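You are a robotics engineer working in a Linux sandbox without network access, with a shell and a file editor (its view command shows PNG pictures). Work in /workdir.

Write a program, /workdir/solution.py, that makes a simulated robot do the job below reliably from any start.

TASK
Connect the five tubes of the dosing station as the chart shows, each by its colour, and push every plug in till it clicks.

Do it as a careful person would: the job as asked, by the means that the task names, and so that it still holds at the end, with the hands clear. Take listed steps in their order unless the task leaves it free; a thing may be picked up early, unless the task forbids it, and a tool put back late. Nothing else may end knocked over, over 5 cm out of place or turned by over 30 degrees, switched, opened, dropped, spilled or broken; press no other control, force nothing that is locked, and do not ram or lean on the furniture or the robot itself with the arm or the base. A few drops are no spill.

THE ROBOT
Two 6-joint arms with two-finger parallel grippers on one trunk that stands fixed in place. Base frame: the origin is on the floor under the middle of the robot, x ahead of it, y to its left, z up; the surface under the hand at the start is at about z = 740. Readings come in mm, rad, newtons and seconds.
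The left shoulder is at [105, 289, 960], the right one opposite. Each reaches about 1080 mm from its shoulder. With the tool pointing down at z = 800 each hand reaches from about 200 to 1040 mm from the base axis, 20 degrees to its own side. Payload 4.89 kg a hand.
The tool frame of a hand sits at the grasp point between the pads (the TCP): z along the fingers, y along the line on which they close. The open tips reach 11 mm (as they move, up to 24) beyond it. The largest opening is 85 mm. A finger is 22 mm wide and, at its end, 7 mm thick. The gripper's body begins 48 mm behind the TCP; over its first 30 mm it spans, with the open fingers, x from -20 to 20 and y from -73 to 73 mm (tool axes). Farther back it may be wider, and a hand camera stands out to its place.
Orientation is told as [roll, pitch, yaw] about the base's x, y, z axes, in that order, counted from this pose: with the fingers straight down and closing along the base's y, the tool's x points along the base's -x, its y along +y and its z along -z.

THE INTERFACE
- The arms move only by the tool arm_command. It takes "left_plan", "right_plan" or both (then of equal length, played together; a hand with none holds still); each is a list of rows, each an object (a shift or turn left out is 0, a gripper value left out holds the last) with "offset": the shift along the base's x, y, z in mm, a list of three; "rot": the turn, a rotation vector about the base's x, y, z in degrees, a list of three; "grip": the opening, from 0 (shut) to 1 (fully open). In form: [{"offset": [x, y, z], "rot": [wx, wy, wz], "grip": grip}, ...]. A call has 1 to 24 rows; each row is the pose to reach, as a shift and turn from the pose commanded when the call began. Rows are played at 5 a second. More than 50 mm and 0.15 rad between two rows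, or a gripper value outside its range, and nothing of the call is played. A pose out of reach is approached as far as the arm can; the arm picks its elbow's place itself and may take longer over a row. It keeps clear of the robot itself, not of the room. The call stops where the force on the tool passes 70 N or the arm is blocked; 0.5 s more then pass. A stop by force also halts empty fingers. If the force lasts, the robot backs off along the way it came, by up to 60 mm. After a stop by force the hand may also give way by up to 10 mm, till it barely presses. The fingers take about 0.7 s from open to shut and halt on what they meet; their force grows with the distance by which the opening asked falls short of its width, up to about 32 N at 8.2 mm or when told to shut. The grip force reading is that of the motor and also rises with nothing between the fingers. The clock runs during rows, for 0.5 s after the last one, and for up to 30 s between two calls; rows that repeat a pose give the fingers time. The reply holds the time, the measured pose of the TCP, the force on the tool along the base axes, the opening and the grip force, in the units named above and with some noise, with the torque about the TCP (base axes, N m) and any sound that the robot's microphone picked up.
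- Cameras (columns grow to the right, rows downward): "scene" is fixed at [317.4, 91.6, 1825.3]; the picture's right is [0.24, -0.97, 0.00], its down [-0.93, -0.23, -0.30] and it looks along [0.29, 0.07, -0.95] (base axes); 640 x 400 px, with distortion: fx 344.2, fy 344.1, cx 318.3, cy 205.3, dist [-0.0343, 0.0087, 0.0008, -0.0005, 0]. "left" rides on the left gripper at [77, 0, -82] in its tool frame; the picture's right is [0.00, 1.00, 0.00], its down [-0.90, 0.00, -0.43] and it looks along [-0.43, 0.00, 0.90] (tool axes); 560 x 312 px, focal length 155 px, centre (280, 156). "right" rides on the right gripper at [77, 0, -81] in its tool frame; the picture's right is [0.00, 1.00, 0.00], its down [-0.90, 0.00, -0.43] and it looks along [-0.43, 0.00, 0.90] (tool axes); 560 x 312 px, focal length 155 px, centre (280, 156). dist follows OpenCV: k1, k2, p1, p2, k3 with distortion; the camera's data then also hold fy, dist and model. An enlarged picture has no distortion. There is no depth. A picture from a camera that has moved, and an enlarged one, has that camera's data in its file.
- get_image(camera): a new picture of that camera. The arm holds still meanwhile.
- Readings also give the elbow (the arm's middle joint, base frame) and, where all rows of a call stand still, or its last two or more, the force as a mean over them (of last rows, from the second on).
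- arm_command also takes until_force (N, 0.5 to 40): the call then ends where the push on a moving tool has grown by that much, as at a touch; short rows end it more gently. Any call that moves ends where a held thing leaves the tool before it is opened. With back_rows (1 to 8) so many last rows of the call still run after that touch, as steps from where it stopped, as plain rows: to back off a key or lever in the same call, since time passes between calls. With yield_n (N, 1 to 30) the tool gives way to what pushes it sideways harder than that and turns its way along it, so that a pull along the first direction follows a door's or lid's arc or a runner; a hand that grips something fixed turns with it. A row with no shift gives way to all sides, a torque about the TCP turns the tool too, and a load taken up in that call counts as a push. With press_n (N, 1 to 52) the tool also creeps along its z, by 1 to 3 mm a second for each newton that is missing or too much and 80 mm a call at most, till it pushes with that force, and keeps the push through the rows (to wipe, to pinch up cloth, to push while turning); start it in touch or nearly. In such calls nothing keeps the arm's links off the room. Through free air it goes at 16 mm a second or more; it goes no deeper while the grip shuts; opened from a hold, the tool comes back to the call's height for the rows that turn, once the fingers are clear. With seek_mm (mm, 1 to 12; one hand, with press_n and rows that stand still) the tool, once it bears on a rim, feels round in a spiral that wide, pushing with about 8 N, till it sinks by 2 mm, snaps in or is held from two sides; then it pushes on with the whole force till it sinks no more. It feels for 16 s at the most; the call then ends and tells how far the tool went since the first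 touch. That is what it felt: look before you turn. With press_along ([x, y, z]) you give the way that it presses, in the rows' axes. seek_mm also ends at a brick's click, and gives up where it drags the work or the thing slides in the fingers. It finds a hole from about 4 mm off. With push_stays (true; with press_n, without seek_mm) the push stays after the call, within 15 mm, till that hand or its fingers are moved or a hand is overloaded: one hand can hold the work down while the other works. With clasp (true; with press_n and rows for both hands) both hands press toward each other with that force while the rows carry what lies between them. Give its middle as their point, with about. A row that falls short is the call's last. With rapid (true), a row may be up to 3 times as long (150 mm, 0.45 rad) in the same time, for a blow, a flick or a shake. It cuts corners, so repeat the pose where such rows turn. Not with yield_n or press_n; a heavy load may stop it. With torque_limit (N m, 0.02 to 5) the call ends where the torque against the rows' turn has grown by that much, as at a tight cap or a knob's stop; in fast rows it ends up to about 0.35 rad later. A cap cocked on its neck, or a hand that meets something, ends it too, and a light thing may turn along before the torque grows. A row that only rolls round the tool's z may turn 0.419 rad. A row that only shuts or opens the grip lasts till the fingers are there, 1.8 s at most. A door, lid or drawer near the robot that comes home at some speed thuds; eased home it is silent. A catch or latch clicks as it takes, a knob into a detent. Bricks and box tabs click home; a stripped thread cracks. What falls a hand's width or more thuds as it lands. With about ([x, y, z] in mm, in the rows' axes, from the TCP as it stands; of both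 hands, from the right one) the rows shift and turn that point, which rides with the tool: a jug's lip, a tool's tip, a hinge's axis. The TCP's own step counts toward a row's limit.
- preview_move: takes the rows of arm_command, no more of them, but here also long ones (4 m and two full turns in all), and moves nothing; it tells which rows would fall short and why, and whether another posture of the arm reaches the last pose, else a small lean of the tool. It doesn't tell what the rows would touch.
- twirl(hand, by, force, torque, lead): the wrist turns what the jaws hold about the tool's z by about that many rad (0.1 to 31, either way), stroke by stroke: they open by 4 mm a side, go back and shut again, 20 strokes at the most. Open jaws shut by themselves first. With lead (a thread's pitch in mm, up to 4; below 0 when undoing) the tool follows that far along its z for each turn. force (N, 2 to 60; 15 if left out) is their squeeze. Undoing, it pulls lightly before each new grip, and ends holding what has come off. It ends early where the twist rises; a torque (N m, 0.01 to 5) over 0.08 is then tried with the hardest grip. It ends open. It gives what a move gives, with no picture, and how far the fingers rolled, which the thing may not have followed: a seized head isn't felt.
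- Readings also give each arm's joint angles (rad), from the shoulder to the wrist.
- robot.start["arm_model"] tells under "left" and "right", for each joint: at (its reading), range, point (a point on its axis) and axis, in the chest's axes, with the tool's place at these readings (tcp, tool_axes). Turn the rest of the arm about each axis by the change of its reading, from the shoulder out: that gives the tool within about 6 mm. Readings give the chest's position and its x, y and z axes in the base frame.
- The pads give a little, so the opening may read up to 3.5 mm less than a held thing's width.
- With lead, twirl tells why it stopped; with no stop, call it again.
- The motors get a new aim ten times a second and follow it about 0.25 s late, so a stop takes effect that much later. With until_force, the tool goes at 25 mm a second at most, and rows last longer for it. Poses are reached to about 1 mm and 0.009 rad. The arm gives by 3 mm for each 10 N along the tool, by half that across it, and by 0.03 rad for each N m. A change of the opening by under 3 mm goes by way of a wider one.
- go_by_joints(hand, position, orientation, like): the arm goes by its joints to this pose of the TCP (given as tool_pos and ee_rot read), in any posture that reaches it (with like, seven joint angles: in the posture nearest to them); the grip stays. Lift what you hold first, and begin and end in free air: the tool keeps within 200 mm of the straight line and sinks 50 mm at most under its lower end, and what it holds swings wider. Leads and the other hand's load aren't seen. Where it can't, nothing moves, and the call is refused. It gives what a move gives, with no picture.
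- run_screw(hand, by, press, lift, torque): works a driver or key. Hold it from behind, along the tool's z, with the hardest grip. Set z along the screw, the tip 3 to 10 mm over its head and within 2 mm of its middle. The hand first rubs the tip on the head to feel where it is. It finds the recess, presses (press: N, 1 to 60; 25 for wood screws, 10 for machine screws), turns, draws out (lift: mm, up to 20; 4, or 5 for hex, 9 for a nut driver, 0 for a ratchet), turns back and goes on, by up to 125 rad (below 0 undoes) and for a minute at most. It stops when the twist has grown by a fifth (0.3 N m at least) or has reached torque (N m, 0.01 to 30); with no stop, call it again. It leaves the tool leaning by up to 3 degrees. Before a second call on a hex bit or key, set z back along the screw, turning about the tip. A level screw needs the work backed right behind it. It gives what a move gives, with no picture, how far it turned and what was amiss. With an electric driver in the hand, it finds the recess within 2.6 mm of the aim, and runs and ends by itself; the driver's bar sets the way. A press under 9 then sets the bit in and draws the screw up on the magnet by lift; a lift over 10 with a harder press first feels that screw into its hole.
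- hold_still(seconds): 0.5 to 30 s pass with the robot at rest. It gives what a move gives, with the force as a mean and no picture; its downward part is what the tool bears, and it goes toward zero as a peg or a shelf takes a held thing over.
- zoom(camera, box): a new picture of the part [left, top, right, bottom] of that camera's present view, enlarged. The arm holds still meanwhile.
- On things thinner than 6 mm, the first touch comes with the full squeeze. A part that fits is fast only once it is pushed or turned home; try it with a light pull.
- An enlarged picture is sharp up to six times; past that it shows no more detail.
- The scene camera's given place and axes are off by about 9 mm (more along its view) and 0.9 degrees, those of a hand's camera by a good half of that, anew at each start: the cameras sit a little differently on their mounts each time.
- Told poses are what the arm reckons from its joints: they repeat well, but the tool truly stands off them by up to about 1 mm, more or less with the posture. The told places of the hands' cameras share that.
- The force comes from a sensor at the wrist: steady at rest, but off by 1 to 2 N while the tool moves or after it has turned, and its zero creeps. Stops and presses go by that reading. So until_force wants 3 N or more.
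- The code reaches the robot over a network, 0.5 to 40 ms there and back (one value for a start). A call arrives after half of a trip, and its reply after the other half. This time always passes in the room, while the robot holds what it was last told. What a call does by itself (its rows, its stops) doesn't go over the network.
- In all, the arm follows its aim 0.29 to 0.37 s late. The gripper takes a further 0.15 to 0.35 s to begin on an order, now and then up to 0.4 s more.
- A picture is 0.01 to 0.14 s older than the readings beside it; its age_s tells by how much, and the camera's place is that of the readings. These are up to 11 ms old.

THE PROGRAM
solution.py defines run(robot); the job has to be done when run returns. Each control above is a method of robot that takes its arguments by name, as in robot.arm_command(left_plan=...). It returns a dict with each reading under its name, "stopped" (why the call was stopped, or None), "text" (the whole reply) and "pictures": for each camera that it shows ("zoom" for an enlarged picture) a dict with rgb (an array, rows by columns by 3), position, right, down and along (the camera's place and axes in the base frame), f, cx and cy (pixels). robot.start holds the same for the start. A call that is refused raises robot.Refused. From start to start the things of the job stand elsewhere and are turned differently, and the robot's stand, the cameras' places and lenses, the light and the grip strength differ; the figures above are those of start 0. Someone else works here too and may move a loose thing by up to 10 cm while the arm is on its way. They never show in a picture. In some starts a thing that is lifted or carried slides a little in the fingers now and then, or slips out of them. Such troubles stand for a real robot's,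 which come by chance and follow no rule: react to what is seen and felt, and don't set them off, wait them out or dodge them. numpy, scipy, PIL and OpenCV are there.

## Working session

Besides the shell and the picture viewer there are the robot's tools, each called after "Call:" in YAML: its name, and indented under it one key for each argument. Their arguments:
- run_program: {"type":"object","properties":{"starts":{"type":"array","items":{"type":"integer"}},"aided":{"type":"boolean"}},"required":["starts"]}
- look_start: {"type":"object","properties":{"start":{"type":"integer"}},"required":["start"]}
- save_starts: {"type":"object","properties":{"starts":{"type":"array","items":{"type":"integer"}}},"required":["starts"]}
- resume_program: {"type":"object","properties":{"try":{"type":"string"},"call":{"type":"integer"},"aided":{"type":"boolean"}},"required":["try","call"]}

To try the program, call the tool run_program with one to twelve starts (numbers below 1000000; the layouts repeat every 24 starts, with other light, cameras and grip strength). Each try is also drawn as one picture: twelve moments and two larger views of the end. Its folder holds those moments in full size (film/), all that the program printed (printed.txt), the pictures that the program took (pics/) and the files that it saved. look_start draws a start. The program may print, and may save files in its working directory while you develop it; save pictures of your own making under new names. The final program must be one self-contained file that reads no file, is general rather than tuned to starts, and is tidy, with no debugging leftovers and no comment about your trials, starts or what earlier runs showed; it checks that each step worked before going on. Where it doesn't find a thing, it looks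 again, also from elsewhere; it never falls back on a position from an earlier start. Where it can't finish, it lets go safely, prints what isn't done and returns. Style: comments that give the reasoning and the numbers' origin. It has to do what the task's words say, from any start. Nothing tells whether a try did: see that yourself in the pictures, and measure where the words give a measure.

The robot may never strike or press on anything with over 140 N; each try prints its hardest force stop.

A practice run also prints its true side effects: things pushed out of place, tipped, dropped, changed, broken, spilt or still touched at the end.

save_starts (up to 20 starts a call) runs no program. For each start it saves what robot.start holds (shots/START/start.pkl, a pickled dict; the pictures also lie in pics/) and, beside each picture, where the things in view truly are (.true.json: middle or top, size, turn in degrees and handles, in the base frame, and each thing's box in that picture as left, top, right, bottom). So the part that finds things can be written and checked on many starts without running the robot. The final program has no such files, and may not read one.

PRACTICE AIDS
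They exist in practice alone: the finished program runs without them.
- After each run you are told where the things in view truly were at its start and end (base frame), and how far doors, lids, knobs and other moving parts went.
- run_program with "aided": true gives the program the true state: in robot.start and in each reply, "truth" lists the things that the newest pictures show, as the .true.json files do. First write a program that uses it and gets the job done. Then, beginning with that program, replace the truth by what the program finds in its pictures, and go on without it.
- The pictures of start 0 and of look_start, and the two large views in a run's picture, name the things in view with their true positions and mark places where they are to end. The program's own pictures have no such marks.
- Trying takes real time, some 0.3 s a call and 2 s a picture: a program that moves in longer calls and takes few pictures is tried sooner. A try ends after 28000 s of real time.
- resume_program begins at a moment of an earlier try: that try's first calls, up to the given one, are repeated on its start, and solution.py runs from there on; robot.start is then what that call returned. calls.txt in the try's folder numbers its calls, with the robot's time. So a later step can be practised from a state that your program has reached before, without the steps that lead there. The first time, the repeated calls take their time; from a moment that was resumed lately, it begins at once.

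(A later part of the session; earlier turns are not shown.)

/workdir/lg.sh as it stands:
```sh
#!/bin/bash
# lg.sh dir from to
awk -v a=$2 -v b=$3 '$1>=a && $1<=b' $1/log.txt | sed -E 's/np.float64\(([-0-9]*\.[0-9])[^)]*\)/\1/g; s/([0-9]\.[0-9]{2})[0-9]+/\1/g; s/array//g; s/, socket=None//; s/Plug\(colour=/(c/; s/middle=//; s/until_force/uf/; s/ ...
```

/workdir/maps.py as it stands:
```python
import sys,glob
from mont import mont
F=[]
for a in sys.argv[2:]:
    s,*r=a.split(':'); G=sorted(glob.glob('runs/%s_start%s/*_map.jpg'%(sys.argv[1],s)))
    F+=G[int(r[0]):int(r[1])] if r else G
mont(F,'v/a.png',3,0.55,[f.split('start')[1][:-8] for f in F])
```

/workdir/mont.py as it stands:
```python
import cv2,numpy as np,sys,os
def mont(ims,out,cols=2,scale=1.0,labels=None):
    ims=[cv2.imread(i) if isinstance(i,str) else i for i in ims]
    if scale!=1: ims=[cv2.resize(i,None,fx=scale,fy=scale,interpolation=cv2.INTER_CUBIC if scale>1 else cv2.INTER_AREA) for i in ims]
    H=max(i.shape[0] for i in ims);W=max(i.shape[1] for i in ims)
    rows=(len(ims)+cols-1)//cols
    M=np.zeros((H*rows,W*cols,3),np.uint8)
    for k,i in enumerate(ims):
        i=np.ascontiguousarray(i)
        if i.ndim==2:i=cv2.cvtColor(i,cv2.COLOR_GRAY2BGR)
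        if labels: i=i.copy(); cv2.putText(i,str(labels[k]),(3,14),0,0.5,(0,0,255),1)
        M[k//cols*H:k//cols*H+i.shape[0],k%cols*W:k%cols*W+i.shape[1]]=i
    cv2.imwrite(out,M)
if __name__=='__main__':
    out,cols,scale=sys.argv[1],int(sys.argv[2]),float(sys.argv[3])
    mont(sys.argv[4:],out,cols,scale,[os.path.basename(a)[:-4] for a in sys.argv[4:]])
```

Call:
run_program:
  starts: [97,99,100,102,103,104,105,107,110,111,112,113]

```text
start 97: the program ran to its end; ended at 503 s after 284 calls; force stops 0; side effects: none; picture: runs/012_start97/film.png
truly, at the start (base frame, mm): blue tube middle [643.0, 243.0, 745.0]; blue plug middle [641.0, 431.0, 748.0], turned 0.0 degrees; blue plug middle [643.0, 56.0, 748.0], turned 0.0 degrees; blue tube middle [574.0, 321.0, 745.0]; blue plug middle [581.0, 508.0, 748.0], turned -2.0 degrees; blue plug middle [568.0, 133.0, 748.0], turned -2.0 degrees; white tube middle [504.0, 74.0, 745.0]; white plug middle [506.0, 262.0, 748.0], turned -1.0 degrees; white plug middle [502.0, -113.0, 748.0], turned -1.0 degrees; yellow tube middle [600.0, -42.0, 745.0]; yellow plug middle [629.0, 144.0, 748.0], turned -9.0 degrees; yellow plug middle [570.0, -227.0, 748.0], turned -13.0 degrees; yellow tube middle [591.0, 37.0, 745.0]; yellow plug middle [609.0, 224.0, 748.0], turned -5.0 degrees; yellow plug middle [563.0, -148.0, 748.0], turned -10.0 degrees; gum can middle [815.0, -225.0, 851.0], turned -97.0 degrees
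truly, at the end (base frame, mm): blue tube middle [638.0, 220.0, 772.0]; blue plug middle [728.0, 320.0, 790.0], turned -90.0 degrees; blue plug middle [727.0, 128.0, 790.0], turned 90.0 degrees; blue tube middle [624.0, 436.0, 771.0]; blue plug middle [718.0, 479.0, 790.0], turned -93.0 degrees; blue plug middle [728.0, 380.0, 790.0], turned 90.0 degrees; white tube middle [632.0, 143.0, 774.0]; white plug middle [727.0, 225.0, 790.0], turned -89.0 degrees; white plug middle [727.0, 72.0, 790.0], turned 90.0 degrees; yellow tube middle [628.0, -155.0, 769.0]; yellow plug middle [727.0, -121.0, 790.0], turned -90.0 degrees; yellow plug middle [723.0, -214.0, 790.0], turned 83.0 degrees; yellow tube middle [629.0, -30.0, 772.0]; yellow plug middle [727.0, 16.0, 790.0], turned -90.0 degrees; yellow plug middle [727.0, -61.0, 790.0], turned 90.0 degrees
All five tubes are connected.

start 99: the program ran to its end; ended at 624 s after 325 calls; force stops 0; side effects: none; picture: runs/012_start99/film.png
truly, at the start (base frame, mm): blue tube middle [666.0, 237.0, 745.0]; blue plug middle [675.0, 425.0, 748.0], turned -3.0 degrees; blue plug middle [670.0, 50.0, 748.0], turned 4.0 degrees; blue tube middle [532.0, 214.0, 745.0]; blue plug middle [511.0, 400.0, 748.0], turned 7.0 degrees; blue plug middle [540.0, 28.0, 748.0], turned -4.0 degrees; white tube middle [483.0, 105.0, 745.0]; white plug middle [473.0, 293.0, 748.0], turned 3.0 degrees; white plug middle [493.0, -82.0, 748.0], turned 3.0 degrees; yellow tube middle [658.0, 0.0, 744.0]; yellow plug middle [679.0, 186.0, 748.0], turned -4.0 degrees; yellow plug middle [643.0, -187.0, 748.0], turned -5.0 degrees; yellow tube middle [558.0, -1.0, 745.0]; yellow plug middle [602.0, 181.0, 748.0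], turned -15.0 degrees; yellow plug middle [507.0, -182.0, 748.0], turned -15.0 degrees; gum can middle [801.0, -226.0, 851.0], turned -101.0 degrees
truly, at the end (base frame, mm): blue tube middle [625.0, 423.0, 772.0]; blue plug middle [727.0, 475.0, 790.0], turned -90.0 degrees; blue plug middle [718.0, 382.0, 790.0], turned 91.0 degrees; blue tube middle [633.0, 227.0, 773.0]; blue plug middle [719.0, 321.0, 790.0], turned -89.0 degrees; blue plug middle [727.0, 128.0, 790.0], turned 90.0 degrees; white tube middle [632.0, 144.0, 775.0]; white plug middle [727.0, 225.0, 790.0], turned -90.0 degrees; white plug middle [727.0, 72.0, 790.0], turned 90.0 degrees; yellow tube middle [628.0, -15.0, 771.0]; yellow plug middle [727.0, 16.0, 790.0], turned -90.0 degrees; yellow plug middle [727.0, -61.0, 790.0], turned 90.0 degrees; yellow tube middle [620.0, -160.0, 773.0]; yellow plug middle [727.0, -121.0, 790.0], turned -90.0 degrees; yellow plug middle [711.0, -209.0, 790.0], turned 79.0 degrees
All five tubes are connected.

start 100: the program ran to its end; ended at 543 s after 306 calls; force stops 0; side effects: none; picture: runs/012_start100/film.png
truly, at the start (base frame, mm): blue tube middle [738.0, 329.0, 745.0]; blue plug middle [742.0, 517.0, 748.0], turned -1.0 degrees; blue plug middle [733.0, 142.0, 748.0], turned -1.0 degrees; blue tube middle [605.0, 355.0, 745.0]; blue plug middle [591.0, 542.0, 748.0], turned 4.0 degrees; blue plug middle [632.0, 169.0, 748.0], turned 11.0 degrees; white tube middle [606.0, 207.0, 745.0]; white plug middle [575.0, 392.0, 748.0], turned 10.0 degrees; white plug middle [637.0, 22.0, 748.0], turned 10.0 degrees; yellow tube middle [671.0, 118.0, 745.0]; yellow plug middle [651.0, 304.0, 748.0], turned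 7.0 degrees; yellow plug middle [694.0, -68.0, 748.0], turned 7.0 degrees; yellow tube middle [599.0, 41.0, 745.0]; yellow plug middle [565.0, 225.0, 748.0], turned 10.0 degrees; yellow plug middle [632.0, -144.0, 748.0], turned 10.0 degrees
truly, at the end (base frame, mm): blue tube middle [688.0, 320.0, 772.0]; blue plug middle [777.0, 420.0, 789.0], turned -90.0 degrees; blue plug middle [777.0, 228.0, 790.0], turned 90.0 degrees; blue tube middle [671.0, 534.0, 771.0]; blue plug middle [761.0, 583.0, 790.0], turned -90.0 degrees; blue plug middle [777.0, 480.0, 790.0], turned 90.0 degrees; white tube middle [682.0, 243.0, 775.0]; white plug middle [777.0, 325.0, 790.0], turned -90.0 degrees; white plug middle [777.0, 172.0, 790.0], turned 90.0 degrees; yellow tube middle [672.0, 118.0, 745.0]; yellow plug middle [656.0, 305.0, 748.0], turned 4.0 degrees; yellow plug middle [693.0, -68.0, 748.0], turned 7.0 degrees; yellow tube middle [617.0, 1.0, 759.0]; yellow plug middle [563.0, 175.0, 748.0], turned 8.0 degrees; yellow plug middle [736.0, -113.0, 790.0], turned 84.0 degrees
Not connected: the yellow tube from FEED GUM to GUM pump OUT; the yellow tube from GUM pump IN to GUM can OUT

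start 102: the program ran to its end; ended at 587 s after 311 calls; force stops 0; side effects: none; picture: runs/012_start102/film.png
truly, at the start (base frame, mm): blue tube middle [662.0, 295.0, 745.0]; blue plug middle [650.0, 482.0, 748.0], turned 4.0 degrees; blue plug middle [673.0, 108.0, 748.0], turned 4.0 degrees; blue tube middle [541.0, 296.0, 745.0]; blue plug middle [511.0, 481.0, 748.0], turned 10.0 degrees; blue plug middle [573.0, 112.0, 748.0], turned 10.0 degrees; white tube middle [540.0, 96.0, 745.0]; white plug middle [516.0, 282.0, 748.0], turned 7.0 degrees; white plug middle [563.0, -90.0, 748.0], turned 7.0 degrees; yellow tube middle [609.0, 6.0, 745.0]; yellow plug middle [601.0, 193.0, 748.0], turned 3.0 degrees; yellow plug middle [618.0, -182.0, 748.0], turned 3.0 degrees; yellow tube middle [494.0, -53.0, 745.0]; yellow plug middle [523.0, 133.0, 748.0], turned -9.0 degrees; yellow plug middle [464.0, -238.0, 748.0], turned -9.0 degrees; gum pump middle [819.0, -91.0, 796.0], turned -90.0 degrees
truly, at the end (base frame, mm): blue tube middle [606.0, 442.0, 759.0]; blue plug middle [654.0, 571.0, 748.0], turned -61.0 degrees; blue plug middle [728.0, 377.0, 790.0], turned 90.0 degrees; blue tube middle [637.0, 227.0, 772.0]; blue plug middle [727.0, 317.0, 790.0], turned -89.0 degrees; blue plug middle [727.0, 128.0, 790.0], turned 90.0 degrees; white tube middle [632.0, 143.0, 775.0]; white plug middle [728.0, 225.0, 790.0], turned -90.0 degrees; white plug middle [727.0, 71.0, 790.0], turned 91.0 degrees; yellow tube middle [629.0, -15.0, 770.0]; yellow plug middle [727.0, 16.0, 790.0], turned -90.0 degrees; yellow plug middle [727.0, -61.0, 790.0], turned 90.0 degrees; yellow tube middle [630.0, -175.0, 770.0]; yellow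 plug middle [727.0, -121.0, 790.0], turned -90.0 degrees; yellow plug middle [727.0, -215.0, 790.0], turned 90.0 degrees
solution.py:874: RuntimeWarning: Mean of empty slice.
  plug.score = float(np.mean([agreed[parts == part].mean() for part in (-1, 0, 1)]) * min(1, filled / 0.5))
  ret = ret.dtype.type(ret / rcount)
Not connected: the blue tube from DEV can OUT to DEV pump IN

start 103: the program ran to its end; ended at 685 s after 352 calls; force stops 0; side effects: none; picture: runs/012_start103/film.png
truly, at the start (base frame, mm): blue tube middle [674.0, 182.0, 748.0]; blue plug middle [690.0, 368.0, 748.0], turned -10.0 degrees; blue plug middle [700.0, 0.0, 749.0], turned 19.0 degrees; blue tube middle [551.0, 212.0, 745.0]; blue plug middle [535.0, 399.0, 748.0], turned 6.0 degrees; blue plug middle [566.0, 26.0, 748.0], turned 3.0 degrees; white tube middle [488.0, 90.0, 745.0]; white plug middle [509.0, 276.0, 748.0], turned -2.0 degrees; white plug middle [451.0, -94.0, 748.0], turned -13.0 degrees; yellow tube middle [637.0, -59.0, 745.0]; yellow plug middle [684.0, 122.0, 748.0], turned -12.0 degrees; yellow plug middle [598.0, -242.0, 748.0], turned -12.0 degrees; yellow tube middle [581.0, 21.0, 745.0]; yellow plug middle [598.0, 208.0, 748.0], turned -6.0 degrees; yellow plug middle [555.0, -165.0, 748.0], turned -8.0 degrees; developer can middle [791.0, 480.0, 851.0], turned -83.0 degrees
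truly, at the end (base frame, mm): blue tube middle [635.0, 222.0, 772.0]; blue plug middle [727.0, 320.0, 790.0], turned -90.0 degrees; blue plug middle [723.0, 131.0, 790.0], turned 90.0 degrees; blue tube middle [615.0, 419.0, 772.0]; blue plug middle [700.0, 469.0, 790.0], turned -83.0 degrees; blue plug middle [727.0, 380.0, 790.0], turned 90.0 degrees; white tube middle [630.0, 146.0, 775.0]; white plug middle [727.0, 225.0, 790.0], turned -90.0 degrees; white plug middle [723.0, 75.0, 790.0], turned 90.0 degrees; yellow tube middle [628.0, -160.0, 771.0]; yellow plug middle [727.0, -121.0, 790.0], turned -90.0 degrees; yellow plug middle [723.0, -215.0, 790.0], turned 91.0 degrees; yellow tube middle [627.0, -30.0, 771.0]; yellow plug middle [722.0, 19.0, 790.0], turned -90.0 degrees; yellow plug middle [727.0, -61.0, 790.0], turned 90.0 degrees
All five tubes are connected.

start 104: the program ran to its end; ended at 640 s after 350 calls; force stops 0; side effects: none; picture: runs/012_start104/film.png
truly, at the start (base frame, mm): blue tube middle [657.0, 245.0, 745.0]; blue plug middle [637.0, 431.0, 748.0], turned 6.0 degrees; blue plug middle [675.0, 58.0, 748.0], turned 6.0 degrees; blue tube middle [581.0, 317.0, 745.0]; blue plug middle [590.0, 504.0, 748.0], turned -3.0 degrees; blue plug middle [573.0, 129.0, 748.0], turned -3.0 degrees; white tube middle [593.0, 132.0, 745.0]; white plug middle [619.0, 318.0, 748.0], turned -8.0 degrees; white plug middle [568.0, -54.0, 748.0], turned -8.0 degrees; yellow tube middle [596.0, -18.0, 745.0]; yellow plug middle [628.0, 166.0, 748.0], turned -14.0 degrees; yellow plug middle [576.0, -205.0, 748.0], turned -6.0 degrees; yellow tube middle [515.0, 59.0, 745.0]; yellow plug middle [522.0,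 246.0, 748.0], turned -2.0 degrees; yellow plug middle [508.0, -129.0, 748.0], turned -2.0 degrees; water can middle [764.0, 222.0, 851.0], turned -89.0 degrees
truly, at the end (base frame, mm): blue tube middle [637.0, 222.0, 774.0]; blue plug middle [728.0, 320.0, 790.0], turned -90.0 degrees; blue plug middle [728.0, 128.0, 790.0], turned 92.0 degrees; blue tube middle [622.0, 424.0, 772.0]; blue plug middle [715.0, 470.0, 790.0], turned -87.0 degrees; blue plug middle [727.0, 379.0, 790.0], turned 92.0 degrees; white tube middle [608.0, 131.0, 771.0]; white plug middle [672.0, 221.0, 790.0], turned -89.0 degrees; white plug middle [727.0, 72.0, 790.0], turned 90.0 degrees; yellow tube middle [614.0, -145.0, 770.0]; yellow plug middle [727.0, -121.0, 790.0], turned -90.0 degrees; yellow plug middle [688.0, -213.0, 790.0], turned 86.0 degrees; yellow tube middle [629.0, -30.0, 770.0]; yellow plug middle [727.0, 16.0, 790.0], turned -90.0 degrees; yellow plug middle [727.0, -61.0, 790.0], turned 90.0 degrees
All five tubes are connected.

start 105: the program ran to its end; ended at 569 s after 309 calls; force stops 0; side effects: none; picture: runs/012_start105/film.png
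truly, at the start (base frame, mm): blue tube middle [664.0, 311.0, 746.0]; blue plug middle [636.0, 496.0, 748.0], turned 8.0 degrees; blue plug middle [703.0, 128.0, 748.0], turned 18.0 degrees; blue tube middle [681.0, 228.0, 745.0]; blue plug middle [697.0, 415.0, 748.0], turned -5.0 degrees; blue plug middle [667.0, 41.0, 748.0], turned -3.0 degrees; white tube middle [497.0, 143.0, 745.0]; white plug middle [517.0, 329.0, 748.0], turned -6.0 degrees; white plug middle [476.0, -43.0, 748.0], turned -6.0 degrees; yellow tube middle [637.0, -70.0, 745.0]; yellow plug middle [615.0, 116.0, 748.0], turned 7.0 degrees; yellow plug middle [662.0, -256.0, 748.0], turned 7.0 degrees; yellow tube middle [524.0, 27.0, 745.0]; yellow plug middle [538.0, 214.0, 748.0], turned -5.0 degrees; yellow plug middle [507.0, -160.0, 748.0], turned -5.0 degrees; gum pump middle [810.0, -91.0, 796.0], turned -92.0 degrees
truly, at the end (base frame, mm): blue tube middle [621.0, 423.0, 769.0]; blue plug middle [717.0, 480.0, 790.0], turned -87.0 degrees; blue plug middle [721.0, 383.0, 790.0], turned 89.0 degrees; blue tube middle [634.0, 229.0, 773.0]; blue plug middle [720.0, 323.0, 790.0], turned -91.0 degrees; blue plug middle [727.0, 128.0, 790.0], turned 90.0 degrees; white tube middle [630.0, 140.0, 773.0]; white plug middle [724.0, 220.0, 790.0], turned -89.0 degrees; white plug middle [727.0, 72.0, 790.0], turned 90.0 degrees; yellow tube middle [616.0, -147.0, 771.0]; yellow plug middle [716.0, -118.0, 790.0], turned -92.0 degrees; yellow plug middle [711.0, -211.0, 790.0], turned 78.0 degrees; yellow tube middle [624.0, -24.0, 771.0]; yellow plug middle [726.0, 16.0, 790.0], turned -90.0 degrees; yellow plug middle [719.0, -58.0, 790.0], turned 88.0 degrees
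All five tubes are connected.

start 107: the program ran to its end; ended at 701 s after 362 calls; force stops 0; side effects: none; picture: runs/012_start107/film.png
truly, at the start (base frame, mm): blue tube middle [542.0, 183.0, 745.0]; blue plug middle [653.0, 316.0, 748.0], turned -23.0 degrees; blue plug middle [388.0, 129.0, 703.0], turned -91.0 degrees; blue tube middle [592.0, 167.0, 747.0]; blue plug middle [567.0, 351.0, 748.0], turned 8.0 degrees; blue plug middle [656.0, -8.0, 748.0], turned 27.0 degrees; white tube middle [501.0, 244.0, 745.0]; white plug middle [528.0, 429.0, 748.0], turned -8.0 degrees; white plug middle [475.0, 58.0, 748.0], turned -6.0 degrees; yellow tube middle [636.0, -43.0, 749.0]; yellow plug middle [693.0, 135.0, 748.0], turned -21.0 degrees; yellow plug middle [596.0, -226.0, 748.0], turned -11.0 degrees; yellow tube middle [558.0, 68.0, 747.0]; yellow plug middle [589.0, 251.0, 749.0], turned -24.0 degrees; yellow plug middle [569.0, -118.0, 748.0], turned 8.0 degrees; gum can middle [819.0, -215.0, 851.0], turned -90.0 degrees
truly, at the end (base frame, mm): blue tube middle [632.0, 407.0, 772.0]; blue plug middle [727.0, 474.0, 790.0], turned -89.0 degrees; blue plug middle [727.0, 380.0, 790.0], turned 91.0 degrees; blue tube middle [637.0, 230.0, 772.0]; blue plug middle [727.0, 320.0, 790.0], turned -90.0 degrees; blue plug middle [727.0, 128.0, 790.0], turned 90.0 degrees; white tube middle [632.0, 144.0, 774.0]; white plug middle [728.0, 225.0, 790.0], turned -90.0 degrees; white plug middle [727.0, 72.0, 790.0], turned 90.0 degrees; yellow tube middle [629.0, -161.0, 771.0]; yellow plug middle [727.0, -121.0, 790.0], turned -90.0 degrees; yellow plug middle [727.0, -215.0, 790.0], turned 90.0 degrees; yellow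 tube middle [630.0, -30.0, 770.0]; yellow plug middle [727.0, 16.0, 790.0], turned -90.0 degrees; yellow plug middle [727.0, -61.0, 790.0], turned 90.0 degrees
solution.py:874: RuntimeWarning: Mean of empty slice.
  plug.score = float(np.mean([agreed[parts == part].mean() for part in (-1, 0, 1)]) * min(1, filled / 0.5))
  ret = ret.dtype.type(ret / rcount)
All five tubes are connected.

start 110: the program ran to its end; ended at 519 s after 284 calls; force stops 0; side effects: none; picture: runs/012_start110/film.png
truly, at the start (base frame, mm): blue tube middle [593.0, 182.0, 746.0]; blue plug middle [624.0, 367.0, 749.0], turned -10.0 degrees; blue plug middle [562.0, -3.0, 748.0], turned -9.0 degrees; blue tube middle [621.0, 244.0, 745.0]; blue plug middle [572.0, 425.0, 748.0], turned 15.0 degrees; blue plug middle [645.0, 60.0, 748.0], turned -1.0 degrees; white tube middle [463.0, -1.0, 745.0]; white plug middle [459.0, 186.0, 748.0], turned 1.0 degrees; white plug middle [466.0, -189.0, 748.0], turned 1.0 degrees; yellow tube middle [676.0, 96.0, 745.0]; yellow plug middle [695.0, 282.0, 748.0], turned -6.0 degrees; yellow plug middle [655.0, -90.0, 748.0], turned -7.0 degrees; yellow tube middle [532.0, 43.0, 745.0]; yellow plug middle [543.0, 230.0, 748.0], turned -4.0 degrees; yellow plug middle [519.0, -144.0, 748.0], turned -4.0 degrees; developer can middle [783.0, 478.0, 851.0], turned -85.0 degrees
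truly, at the end (base frame, mm): blue tube middle [636.0, 222.0, 777.0]; blue plug middle [727.0, 320.0, 790.0], turned -88.0 degrees; blue plug middle [727.0, 128.0, 790.0], turned 90.0 degrees; blue tube middle [611.0, 419.0, 772.0]; blue plug middle [691.0, 470.0, 790.0], turned -85.0 degrees; blue plug middle [727.0, 380.0, 790.0], turned 90.0 degrees; white tube middle [632.0, 149.0, 775.0]; white plug middle [725.0, 233.0, 790.0], turned -93.0 degrees; white plug middle [727.0, 72.0, 790.0], turned 90.0 degrees; yellow tube middle [629.0, -15.0, 772.0]; yellow plug middle [727.0, 16.0, 790.0], turned -90.0 degrees; yellow plug middle [727.0, -61.0, 790.0], turned 90.0 degrees; yellow tube middle [621.0, -171.0, 771.0]; yellow plug middle [726.0, -121.0, 790.0], turned -90.0 degrees; yellow plug middle [712.0, -214.0, 790.0], turned 90.0 degrees
All five tubes are connected.

start 111: the program ran to its end; ended at 579 s after 312 calls; force stops 0; side effects: none; picture: runs/012_start111/film.png
truly, at the start (base frame, mm): blue tube middle [723.0, 358.0, 745.0]; blue plug middle [705.0, 545.0, 748.0], turned 5.0 degrees; blue plug middle [740.0, 171.0, 748.0], turned 5.0 degrees; blue tube middle [677.0, 220.0, 746.0]; blue plug middle [673.0, 407.0, 748.0], turned 6.0 degrees; blue plug middle [650.0, 36.0, 748.0], turned -15.0 degrees; white tube middle [558.0, 124.0, 746.0]; white plug middle [555.0, 311.0, 748.0], turned -1.0 degrees; white plug middle [594.0, -57.0, 749.0], turned 24.0 degrees; yellow tube middle [692.0, 98.0, 745.0]; yellow plug middle [652.0, 281.0, 748.0], turned 13.0 degrees; yellow plug middle [734.0, -85.0, 748.0], turned 12.0 degrees; yellow tube middle [562.0, 19.0, 745.0]; yellow plug middle [592.0, 204.0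, 748.0], turned -10.0 degrees; yellow plug middle [530.0, -166.0, 748.0], turned -8.0 degrees; gum can middle [860.0, -175.0, 851.0], turned -92.0 degrees
truly, at the end (base frame, mm): blue tube middle [691.0, 429.0, 780.0]; blue plug middle [766.0, 519.0, 790.0], turned -84.0 degrees; blue plug middle [778.0, 430.0, 790.0], turned 90.0 degrees; blue tube middle [690.0, 285.0, 772.0]; blue plug middle [777.0, 370.0, 790.0], turned -90.0 degrees; blue plug middle [777.0, 178.0, 790.0], turned 90.0 degrees; white tube middle [682.0, 190.0, 774.0]; white plug middle [776.0, 271.0, 790.0], turned -89.0 degrees; white plug middle [777.0, 122.0, 790.0], turned 90.0 degrees; yellow tube middle [679.0, 35.0, 770.0]; yellow plug middle [777.0, 66.0, 790.0], turned -90.0 degrees; yellow plug middle [777.0, -11.0, 790.0], turned 90.0 degrees; yellow tube middle [674.0, -124.0, 772.0]; yellow plug middle [777.0, -71.0, 790.0], turned -90.0 degrees; yellow plug middle [768.0, -171.0, 790.0], turned 88.0 degrees
All five tubes are connected.

start 112: the program ran to its end; ended at 660 s after 340 calls; force stops 0; side effects: none; picture: runs/012_start112/film.png
truly, at the start (base frame, mm): blue tube middle [674.0, 347.0, 745.0]; blue plug middle [696.0, 534.0, 748.0], turned -7.0 degrees; blue plug middle [650.0, 161.0, 748.0], turned -7.0 degrees; blue tube middle [580.0, 246.0, 745.0]; blue plug middle [588.0, 433.0, 748.0], turned -2.0 degrees; blue plug middle [575.0, 58.0, 748.0], turned -2.0 degrees; white tube middle [550.0, 118.0, 745.0]; white plug middle [512.0, 301.0, 748.0], turned 12.0 degrees; white plug middle [582.0, -66.0, 748.0], turned 11.0 degrees; yellow tube middle [660.0, 83.0, 745.0]; yellow plug middle [617.0, 266.0, 748.0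], turned 13.0 degrees; yellow plug middle [704.0, -99.0, 748.0], turned 13.0 degrees; yellow tube middle [504.0, 23.0, 745.0]; yellow plug middle [448.0, 202.0, 748.0], turned 19.0 degrees; yellow plug middle [542.0, -160.0, 748.0], turned 8.0 degrees; gum can middle [797.0, -214.0, 851.0], turned -89.0 degrees
truly, at the end (base frame, mm): blue tube middle [629.0, 408.0, 771.0]; blue plug middle [719.0, 482.0, 790.0], turned -81.0 degrees; blue plug middle [728.0, 379.0, 790.0], turned 90.0 degrees; blue tube middle [636.0, 226.0, 780.0]; blue plug middle [728.0, 320.0, 790.0], turned -88.0 degrees; blue plug middle [727.0, 128.0, 790.0], turned 91.0 degrees; white tube middle [624.0, 140.0, 773.0]; white plug middle [709.0, 223.0, 790.0], turned -91.0 degrees; white plug middle [727.0, 72.0, 790.0], turned 90.0 degrees; yellow tube middle [629.0, -13.0, 771.0]; yellow plug middle [727.0, 16.0, 790.0], turned -90.0 degrees; yellow plug middle [727.0, -61.0, 790.0], turned 91.0 degrees; yellow tube middle [618.0, -170.0, 771.0]; yellow plug middle [727.0, -121.0, 790.0], turned -90.0 degrees; yellow plug middle [705.0, -216.0, 790.0], turned 91.0 degrees
All five tubes are connected.

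start 113: the program ran to its end; ended at 595 s after 322 calls; force stops 0; side effects: none; picture: runs/012_start113/film.png
truly, at the start (base frame, mm): blue tube middle [639.0, 234.0, 745.0]; blue plug middle [662.0, 420.0, 748.0], turned -7.0 degrees; blue plug middle [615.0, 48.0, 748.0], turned -7.0 degrees; blue tube middle [501.0, 358.0, 745.0]; blue plug middle [508.0, 545.0, 748.0], turned 1.0 degrees; blue plug middle [456.0, 180.0, 748.0], turned -26.0 degrees; white tube middle [544.0, 272.0, 745.0]; white plug middle [577.0, 457.0, 748.0], turned -11.0 degrees; white plug middle [508.0, 88.0, 748.0], turned -14.0 degrees; yellow tube middle [582.0, 130.0, 745.0]; yellow plug middle [628.0, 312.0, 748.0], turned -14.0 degrees; yellow plug middle [539.0, -52.0, 748.0], turned -14.0 degrees; yellow tube middle [437.0, 89.0, 745.0]; yellow plug middle [412.0, 275.0, 748.0], turned 7.0 degrees; yellow plug middle [460.0, -96.0, 748.0], turned 7.0 degrees; developer can middle [762.0, 536.0, 851.0], turned -86.0 degrees
truly, at the end (base frame, mm): blue tube middle [589.0, 267.0, 772.0]; blue plug middle [678.0, 370.0, 790.0], turned -90.0 degrees; blue plug middle [677.0, 173.0, 790.0], turned 90.0 degrees; blue tube middle [575.0, 482.0, 771.0]; blue plug middle [670.0, 530.0, 790.0], turned -86.0 degrees; blue plug middle [678.0, 430.0, 790.0], turned 90.0 degrees; white tube middle [583.0, 190.0, 774.0]; white plug middle [677.0, 275.0, 790.0], turned -90.0 degrees; white plug middle [678.0, 117.0, 790.0], turned 90.0 degrees; yellow tube middle [580.0, 33.0, 770.0]; yellow plug middle [678.0, 61.0, 790.0], turned -90.0 degrees; yellow plug middle [677.0, -11.0, 790.0], turned 90.0 degrees; yellow tube middle [579.0, -125.0, 771.0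]; yellow plug middle [677.0, -71.0, 790.0], turned -90.0 degrees; yellow plug middle [677.0, -165.0, 790.0], turned 90.0 degrees
All five tubes are connected.
```

```bash
cd /workdir; python an.py 012; grep -h residual runs/012_start*/log.txt | sed -E 's/.*residual \[(.*)\] aside \[(.*)\]/\1 \2/' | python -c "
import sys,numpy as np
X=np.loadtxt(sys.stdin); print(X.mean(0).round(2),X.std(0).round(2))"
```

```text
012_start97 l:GpO l:FG r:GcO r:GpI l:FD l:DpO l:DcO l:DpI l:WcO l:FR
012_start99 <shift 68> l:DcO (seek 245) <shift 104> l:DpI r:GcO (seek 553) <shift 245> r:GpI (seek 739) r:GpO r:FG l:DpO l:FD (seek 1106) l:WcO (seek 1195) l:FR
012_start100 l:GpO [!194 misplaced] l:DcO <shift 99> l:DpI <shift 99> l:FD <shift 67> l:DpO l:WcO (seek 887) l:FR r:GcO [!1063 the right hand was stopped on its ] [!1063 the right hand was stopped on its ] [!1064 the right hand was stopped on its ] [!1065 the right hand was stopped on its ] [!1067 the right hand was stopped on its ] [!1067 the right hand was stopped on its ] [!1068 the right hand was stopped on its ] [!1069 the right hand was stopped on its ] [!1069 the right hand was stopped on its ] [!1070 the right hand was stopped on its ] [!1071 the right hand was stopped on its ] [!1072 the right hand was stopped on its ] [!1072 the right hand was stopped on its ] [!1073 the right hand was stopped on its ] [!1074 the right hand was stopped on its ] [!1075 the right hand was stopped on its ] [!1075 the right hand was stopped on its ] [!1076 the right hand was stopped on its ] [!1077 the right hand was stopped on its ] [!1077 the right hand was stopped on its ] [!1078 the right hand was stopped on its ] [!1079 the right hand was stopped on its ] [!1080 the right hand was stopped on its ] [!1081 the right hand was stopped on its ]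 [!1081 the right hand was stopped on its ] [!1082 the right hand was stopped on its ] [!1083 the right hand was stopped on its ] [!1084 the right hand was stopped on its ] [!1084 the right hand was stopped on its ] [!1085 the right hand was stopped on its ] [!1086 the right hand was stopped on its ] [!1086 the right hand was stopped on its ] [!1087 the right hand was stopped on its ] [!1088 the right hand was stopped on its ]
012_start102 l:DpI l:FD l:DpO l:GpO <shift 34> l:FG r:GcO <shift 58> r:GpI l:WcO l:FR
012_start103 r:GcO <shift 104> <shift 206> <shift 68> r:GpI l:DpO l:FD l:DcO l:DpI (seek 886) l:WcO l:FR <shift 65> l:GpO (seek 1215) <shift 99> l:FG
012_start104 r:GcO <shift 174> <shift 203> <shift 129> <shift 142> <shift 171> r:GpI l:DpO l:FD l:DcO l:DpI l:FR l:WcO l:GpO l:FG
012_start105 r:GcO r:GpI l:DcO <shift 76> l:DpI l:FD <shift 105> l:DpO l:GpO l:FG l:WcO l:FR
012_start107 l:DcO <shift 94> l:DpI r:GcO <shift 111> r:GpI l:FD <shift 268> <shift 247> <shift 274> <shift 101> l:DpO l:GpO l:FG l:FR l:WcO
012_start110 l:GpO (seek 183) l:FG (seek 267) l:DcO (seek 386) l:DpI l:FD (seek 618) l:DpO (seek 727) r:GcO r:GpI l:WcO (seek 1017) l:FR (seek 1107)
012_start111 l:DcO l:DpI l:FD l:DpO <shift 45> l:GpO <shift 71> l:FG l:WcO l:FR (seek 1004) r:GcO (seek 1099) [!1107 the right hand was stopped on its ] [!1107 the right hand was stopped on its ] r:GpI [!1191 the right hand was stopped on its ] [!1192 the right hand was stopped on its ]
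012_start112 l:FG l:GpO l:DpI (seek 422) <shift 359> l:DcO l:WcO (seek 711) r:GcO r:GpI <shift 101> <shift 188> l:FR l:FD <shift 68> l:DpO (seek 1345)
012_start113 l:FD <shift 164> <shift 159> l:DpO l:FR l:WcO l:DcO l:DpI l:GpO <shift 140> l:FG r:GcO r:GpI
far 117 [0.55 0.69 0.77 0.91 0.98 1.  ]
near 117 [0.68 0.71 0.77 0.91 0.98 1.  ]
held1 117 [0.54 0.59 0.67 0.76 0.82 0.85]
held2 116 [0.45 0.58 0.66 0.76 0.83 0.86]
hole1 116 [0.03 0.09 0.18 0.45 0.98 2.29]
hole2 114 [0.05 0.08 0.12 0.33 0.61 1.22]
room 349 [ 5.43  6.1   6.86  7.87  8.64 11.  ]
[ 3.03 -0.03  0.63  0.   -0.03 -0.09] [0.5  0.36 0.35 0.01 0.37 0.41]
```

```bash
cd /workdir && ./lg.sh runs/012_start100 1055 1064 330 | tail -6; ./lg.sh runs/012_start100 185 215 140 | grep -vE "options" | tail -12; grep scan runs/012_start100/log.txt | cut -c1-60; grep options runs/012_start102/log.txt | head -2 | cut -c1-250 | sed 's/np.//g'
```

```text
 1063 right 11 rows {} t 510.7 [655. 187. 1078.1 -0.5 1.8 0.1] F [0.3 -0.3 -0.2] w 27.9 
 1063 TROUBLE the right hand was stopped on its way
 1063 right 2 rows {} t 511.6 [654.4 188.4 1078.4 -0.5 1.8 0.1] F [-0.1 0. -0.4] w 27.9 
 1063 TROUBLE the right hand was stopped on its way
 1064 right 2 rows {} t 512.4 [653.4 189.6 1079.4 -0.5 1.8 0.2] F [0.5 -0.1 -0.2] w 27.9 
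 1064 TROUBLE the right hand was stopped on its way
 187 left 15 rows {'uf': 9} t 106.8 [692.3 -58.2 786.1 -83.2 9.8 -0.5] F [2.8 2.6 -3.2] w 18.9 
 190 left 4 rows {'uf': 6} t 108.3 [692.3 -58.2 768.1 -83.2 9.8 -0.5] F [0. -0.4 -0.2] w 18.9 
 193 left 2 rows {} t 110.1 [692.4 -58.2 768.1 -83.2 9.8 -0.5] F [0.3 -0.5 0.2] w 25.2 
 194 left 2 rows {} t 111.2 [691.3 -46.3 836.4 -83.1 9.8 -0.4] F [0.2 0.2 -0.3] w 25.2 
 194 TROUBLE misplaced
 197 left 17 rows {} t 115.2 [698. 9.7 868.4 -0.1 29.6 -0.2] F [-3.6 -3.2 2.4] w 85.2 
 198 scan GUM pump [789.4 8.6 790. ] -0.0
 200 left 9 rows {} t 117.8 [645.9 233.9 1107.6 -0.1 0.5 -0.2] F [-1.7 -2.4 3.2] w 85.2 
 203 dump d006_survey
 214 doubtful [] loops []
 214 SEAT left DEV can OUT (c0, ([588.9 , 541.44, 748.1 ]), yaw=96.0, pitch=0.0, roll=0.0, score=np.float32(0.99)) [589.66 534.23 766.55 96.
 214 picture d007_map
   27 scan FEED [791.9 172.1 790. ] -0.7
   54 scan GUM pump [789.9   9.7 790. ] -0.1
   60 scan GUM can [ 748.6 -113.6  790. ] -5.5
   71 scan FEED [808.7 171.  790. ] -0.6
   98 scan WATER can [789.9 324.8 790. ] 0.5
  101 scan DEV pump [789.6 449.9 790. ] -0.0
  105 scan DEV can [772.7 582.5 790. ] 0.0
  198 scan GUM pump [789.4   8.6 790. ] -0.0
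  141 options [(-304, 'DEV can OUT', False), (-317, 'DEV pump IN', True_), (-99, 'DEV pump OUT', False), (-240, 'FEED DEV', True_), (298, 'WATER can OUT', True_), (302, 'FEED RINSE', True_), (195, 'FEED GUM', True_), (185, 'GUM pump OU
  246 options [(-280, 'DEV can OUT', False), (-129, 'DEV pump OUT', False), (-268, 'FEED DEV', True_), (270, 'WATER can OUT', True_), (272, 'FEED RINSE', True_), (195, 'FEED GUM', True_), (185, 'GUM pump OUT', True_), (407, 'GUM pump I
```

```bash
cd /workdir && python maps.py 012 102:0:2 104:1:7 107:5:9 112:2:5
```

```text
(no output)
```

View /workdir/v/a.png

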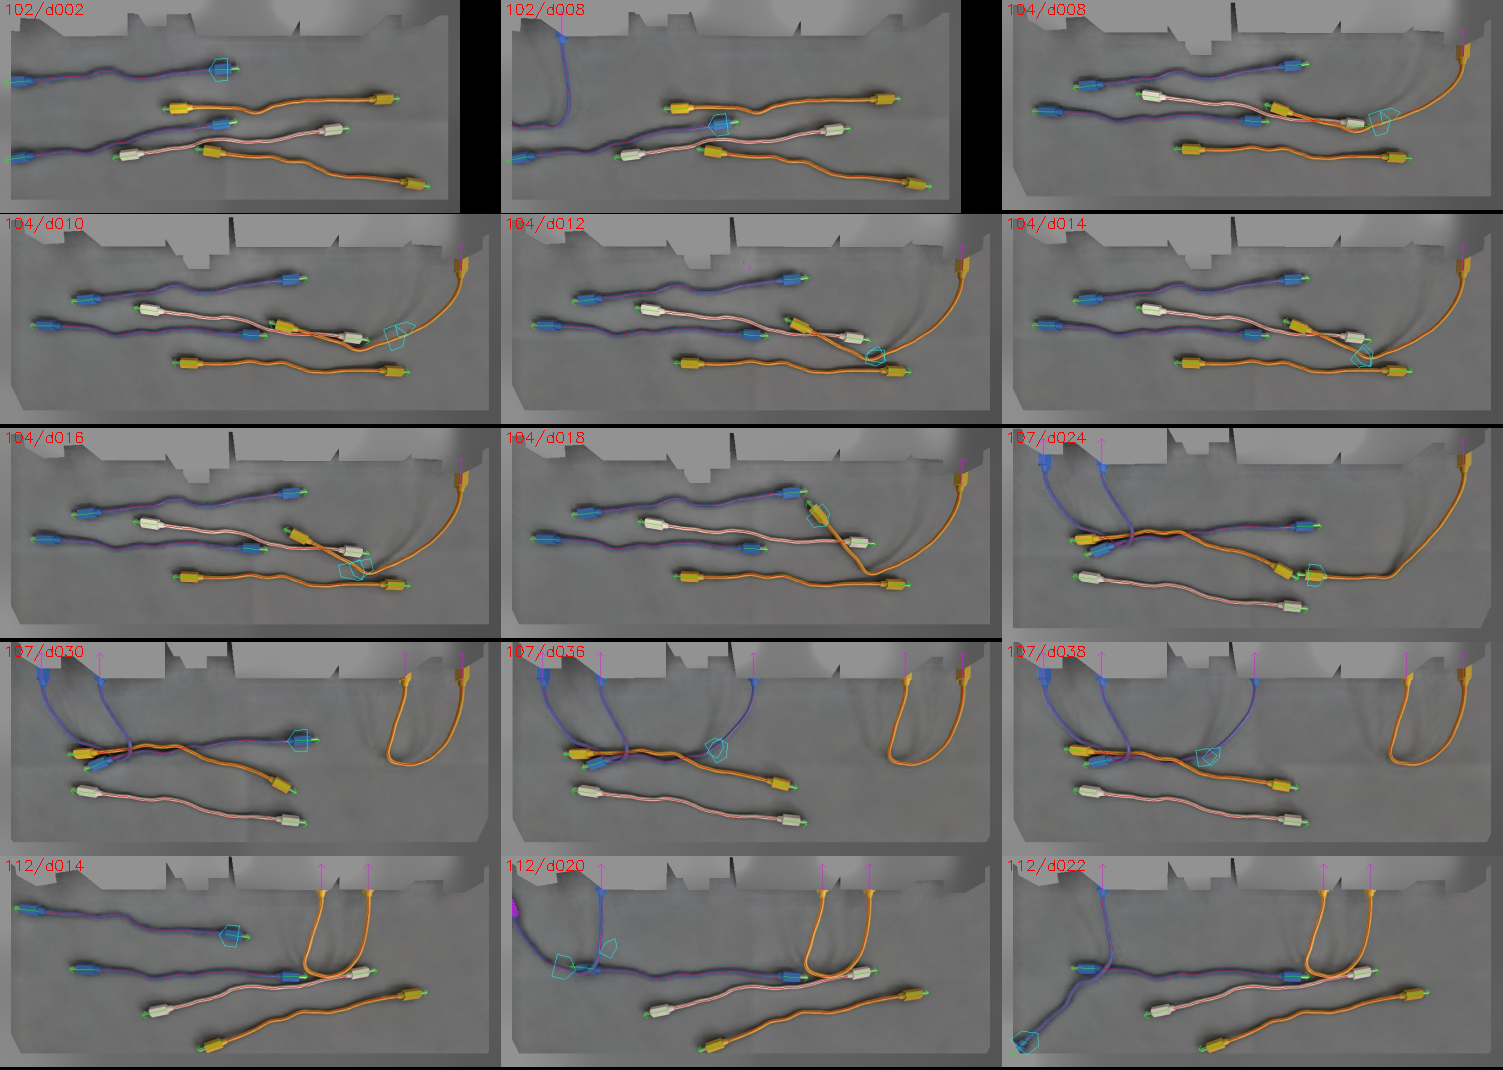

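```bash
cd /workdir && ls runs/012_start104/film | tail -3; python - <<'E'
import glob,cv2
from mont import mont
a=cv2.imread(sorted(glob.glob('runs/012_start100/*_aim.jpg'))[0]); b=cv2.imread(sorted(glob.glob('runs/012_start104/*_map.jpg'))[-1])
mont([a,cv2.resize(b,None,fx=.75,fy=.75)],'v/a.png',2,1.0)
E
grep -m3 -E "held|hole off" runs/012_start100/log.txt | cut -c1-150
```

```text
09_418s.png
10_535s.png
11_640s.png
  166 held Plug(colour=2, middle=array([-3.78,  0.11, 18.28]), yaw=np.float64(-179.91344544818097), pitch=np.float64(10.170485295015862), roll=np.floa
  251 held Plug(colour=0, middle=array([-2.21,  0.02, 16.86]), yaw=np.float64(179.8992853865639), pitch=np.float64(10.730366223647819), roll=np.float6
  251 hole off [0.38 0.2  0.  ]
```

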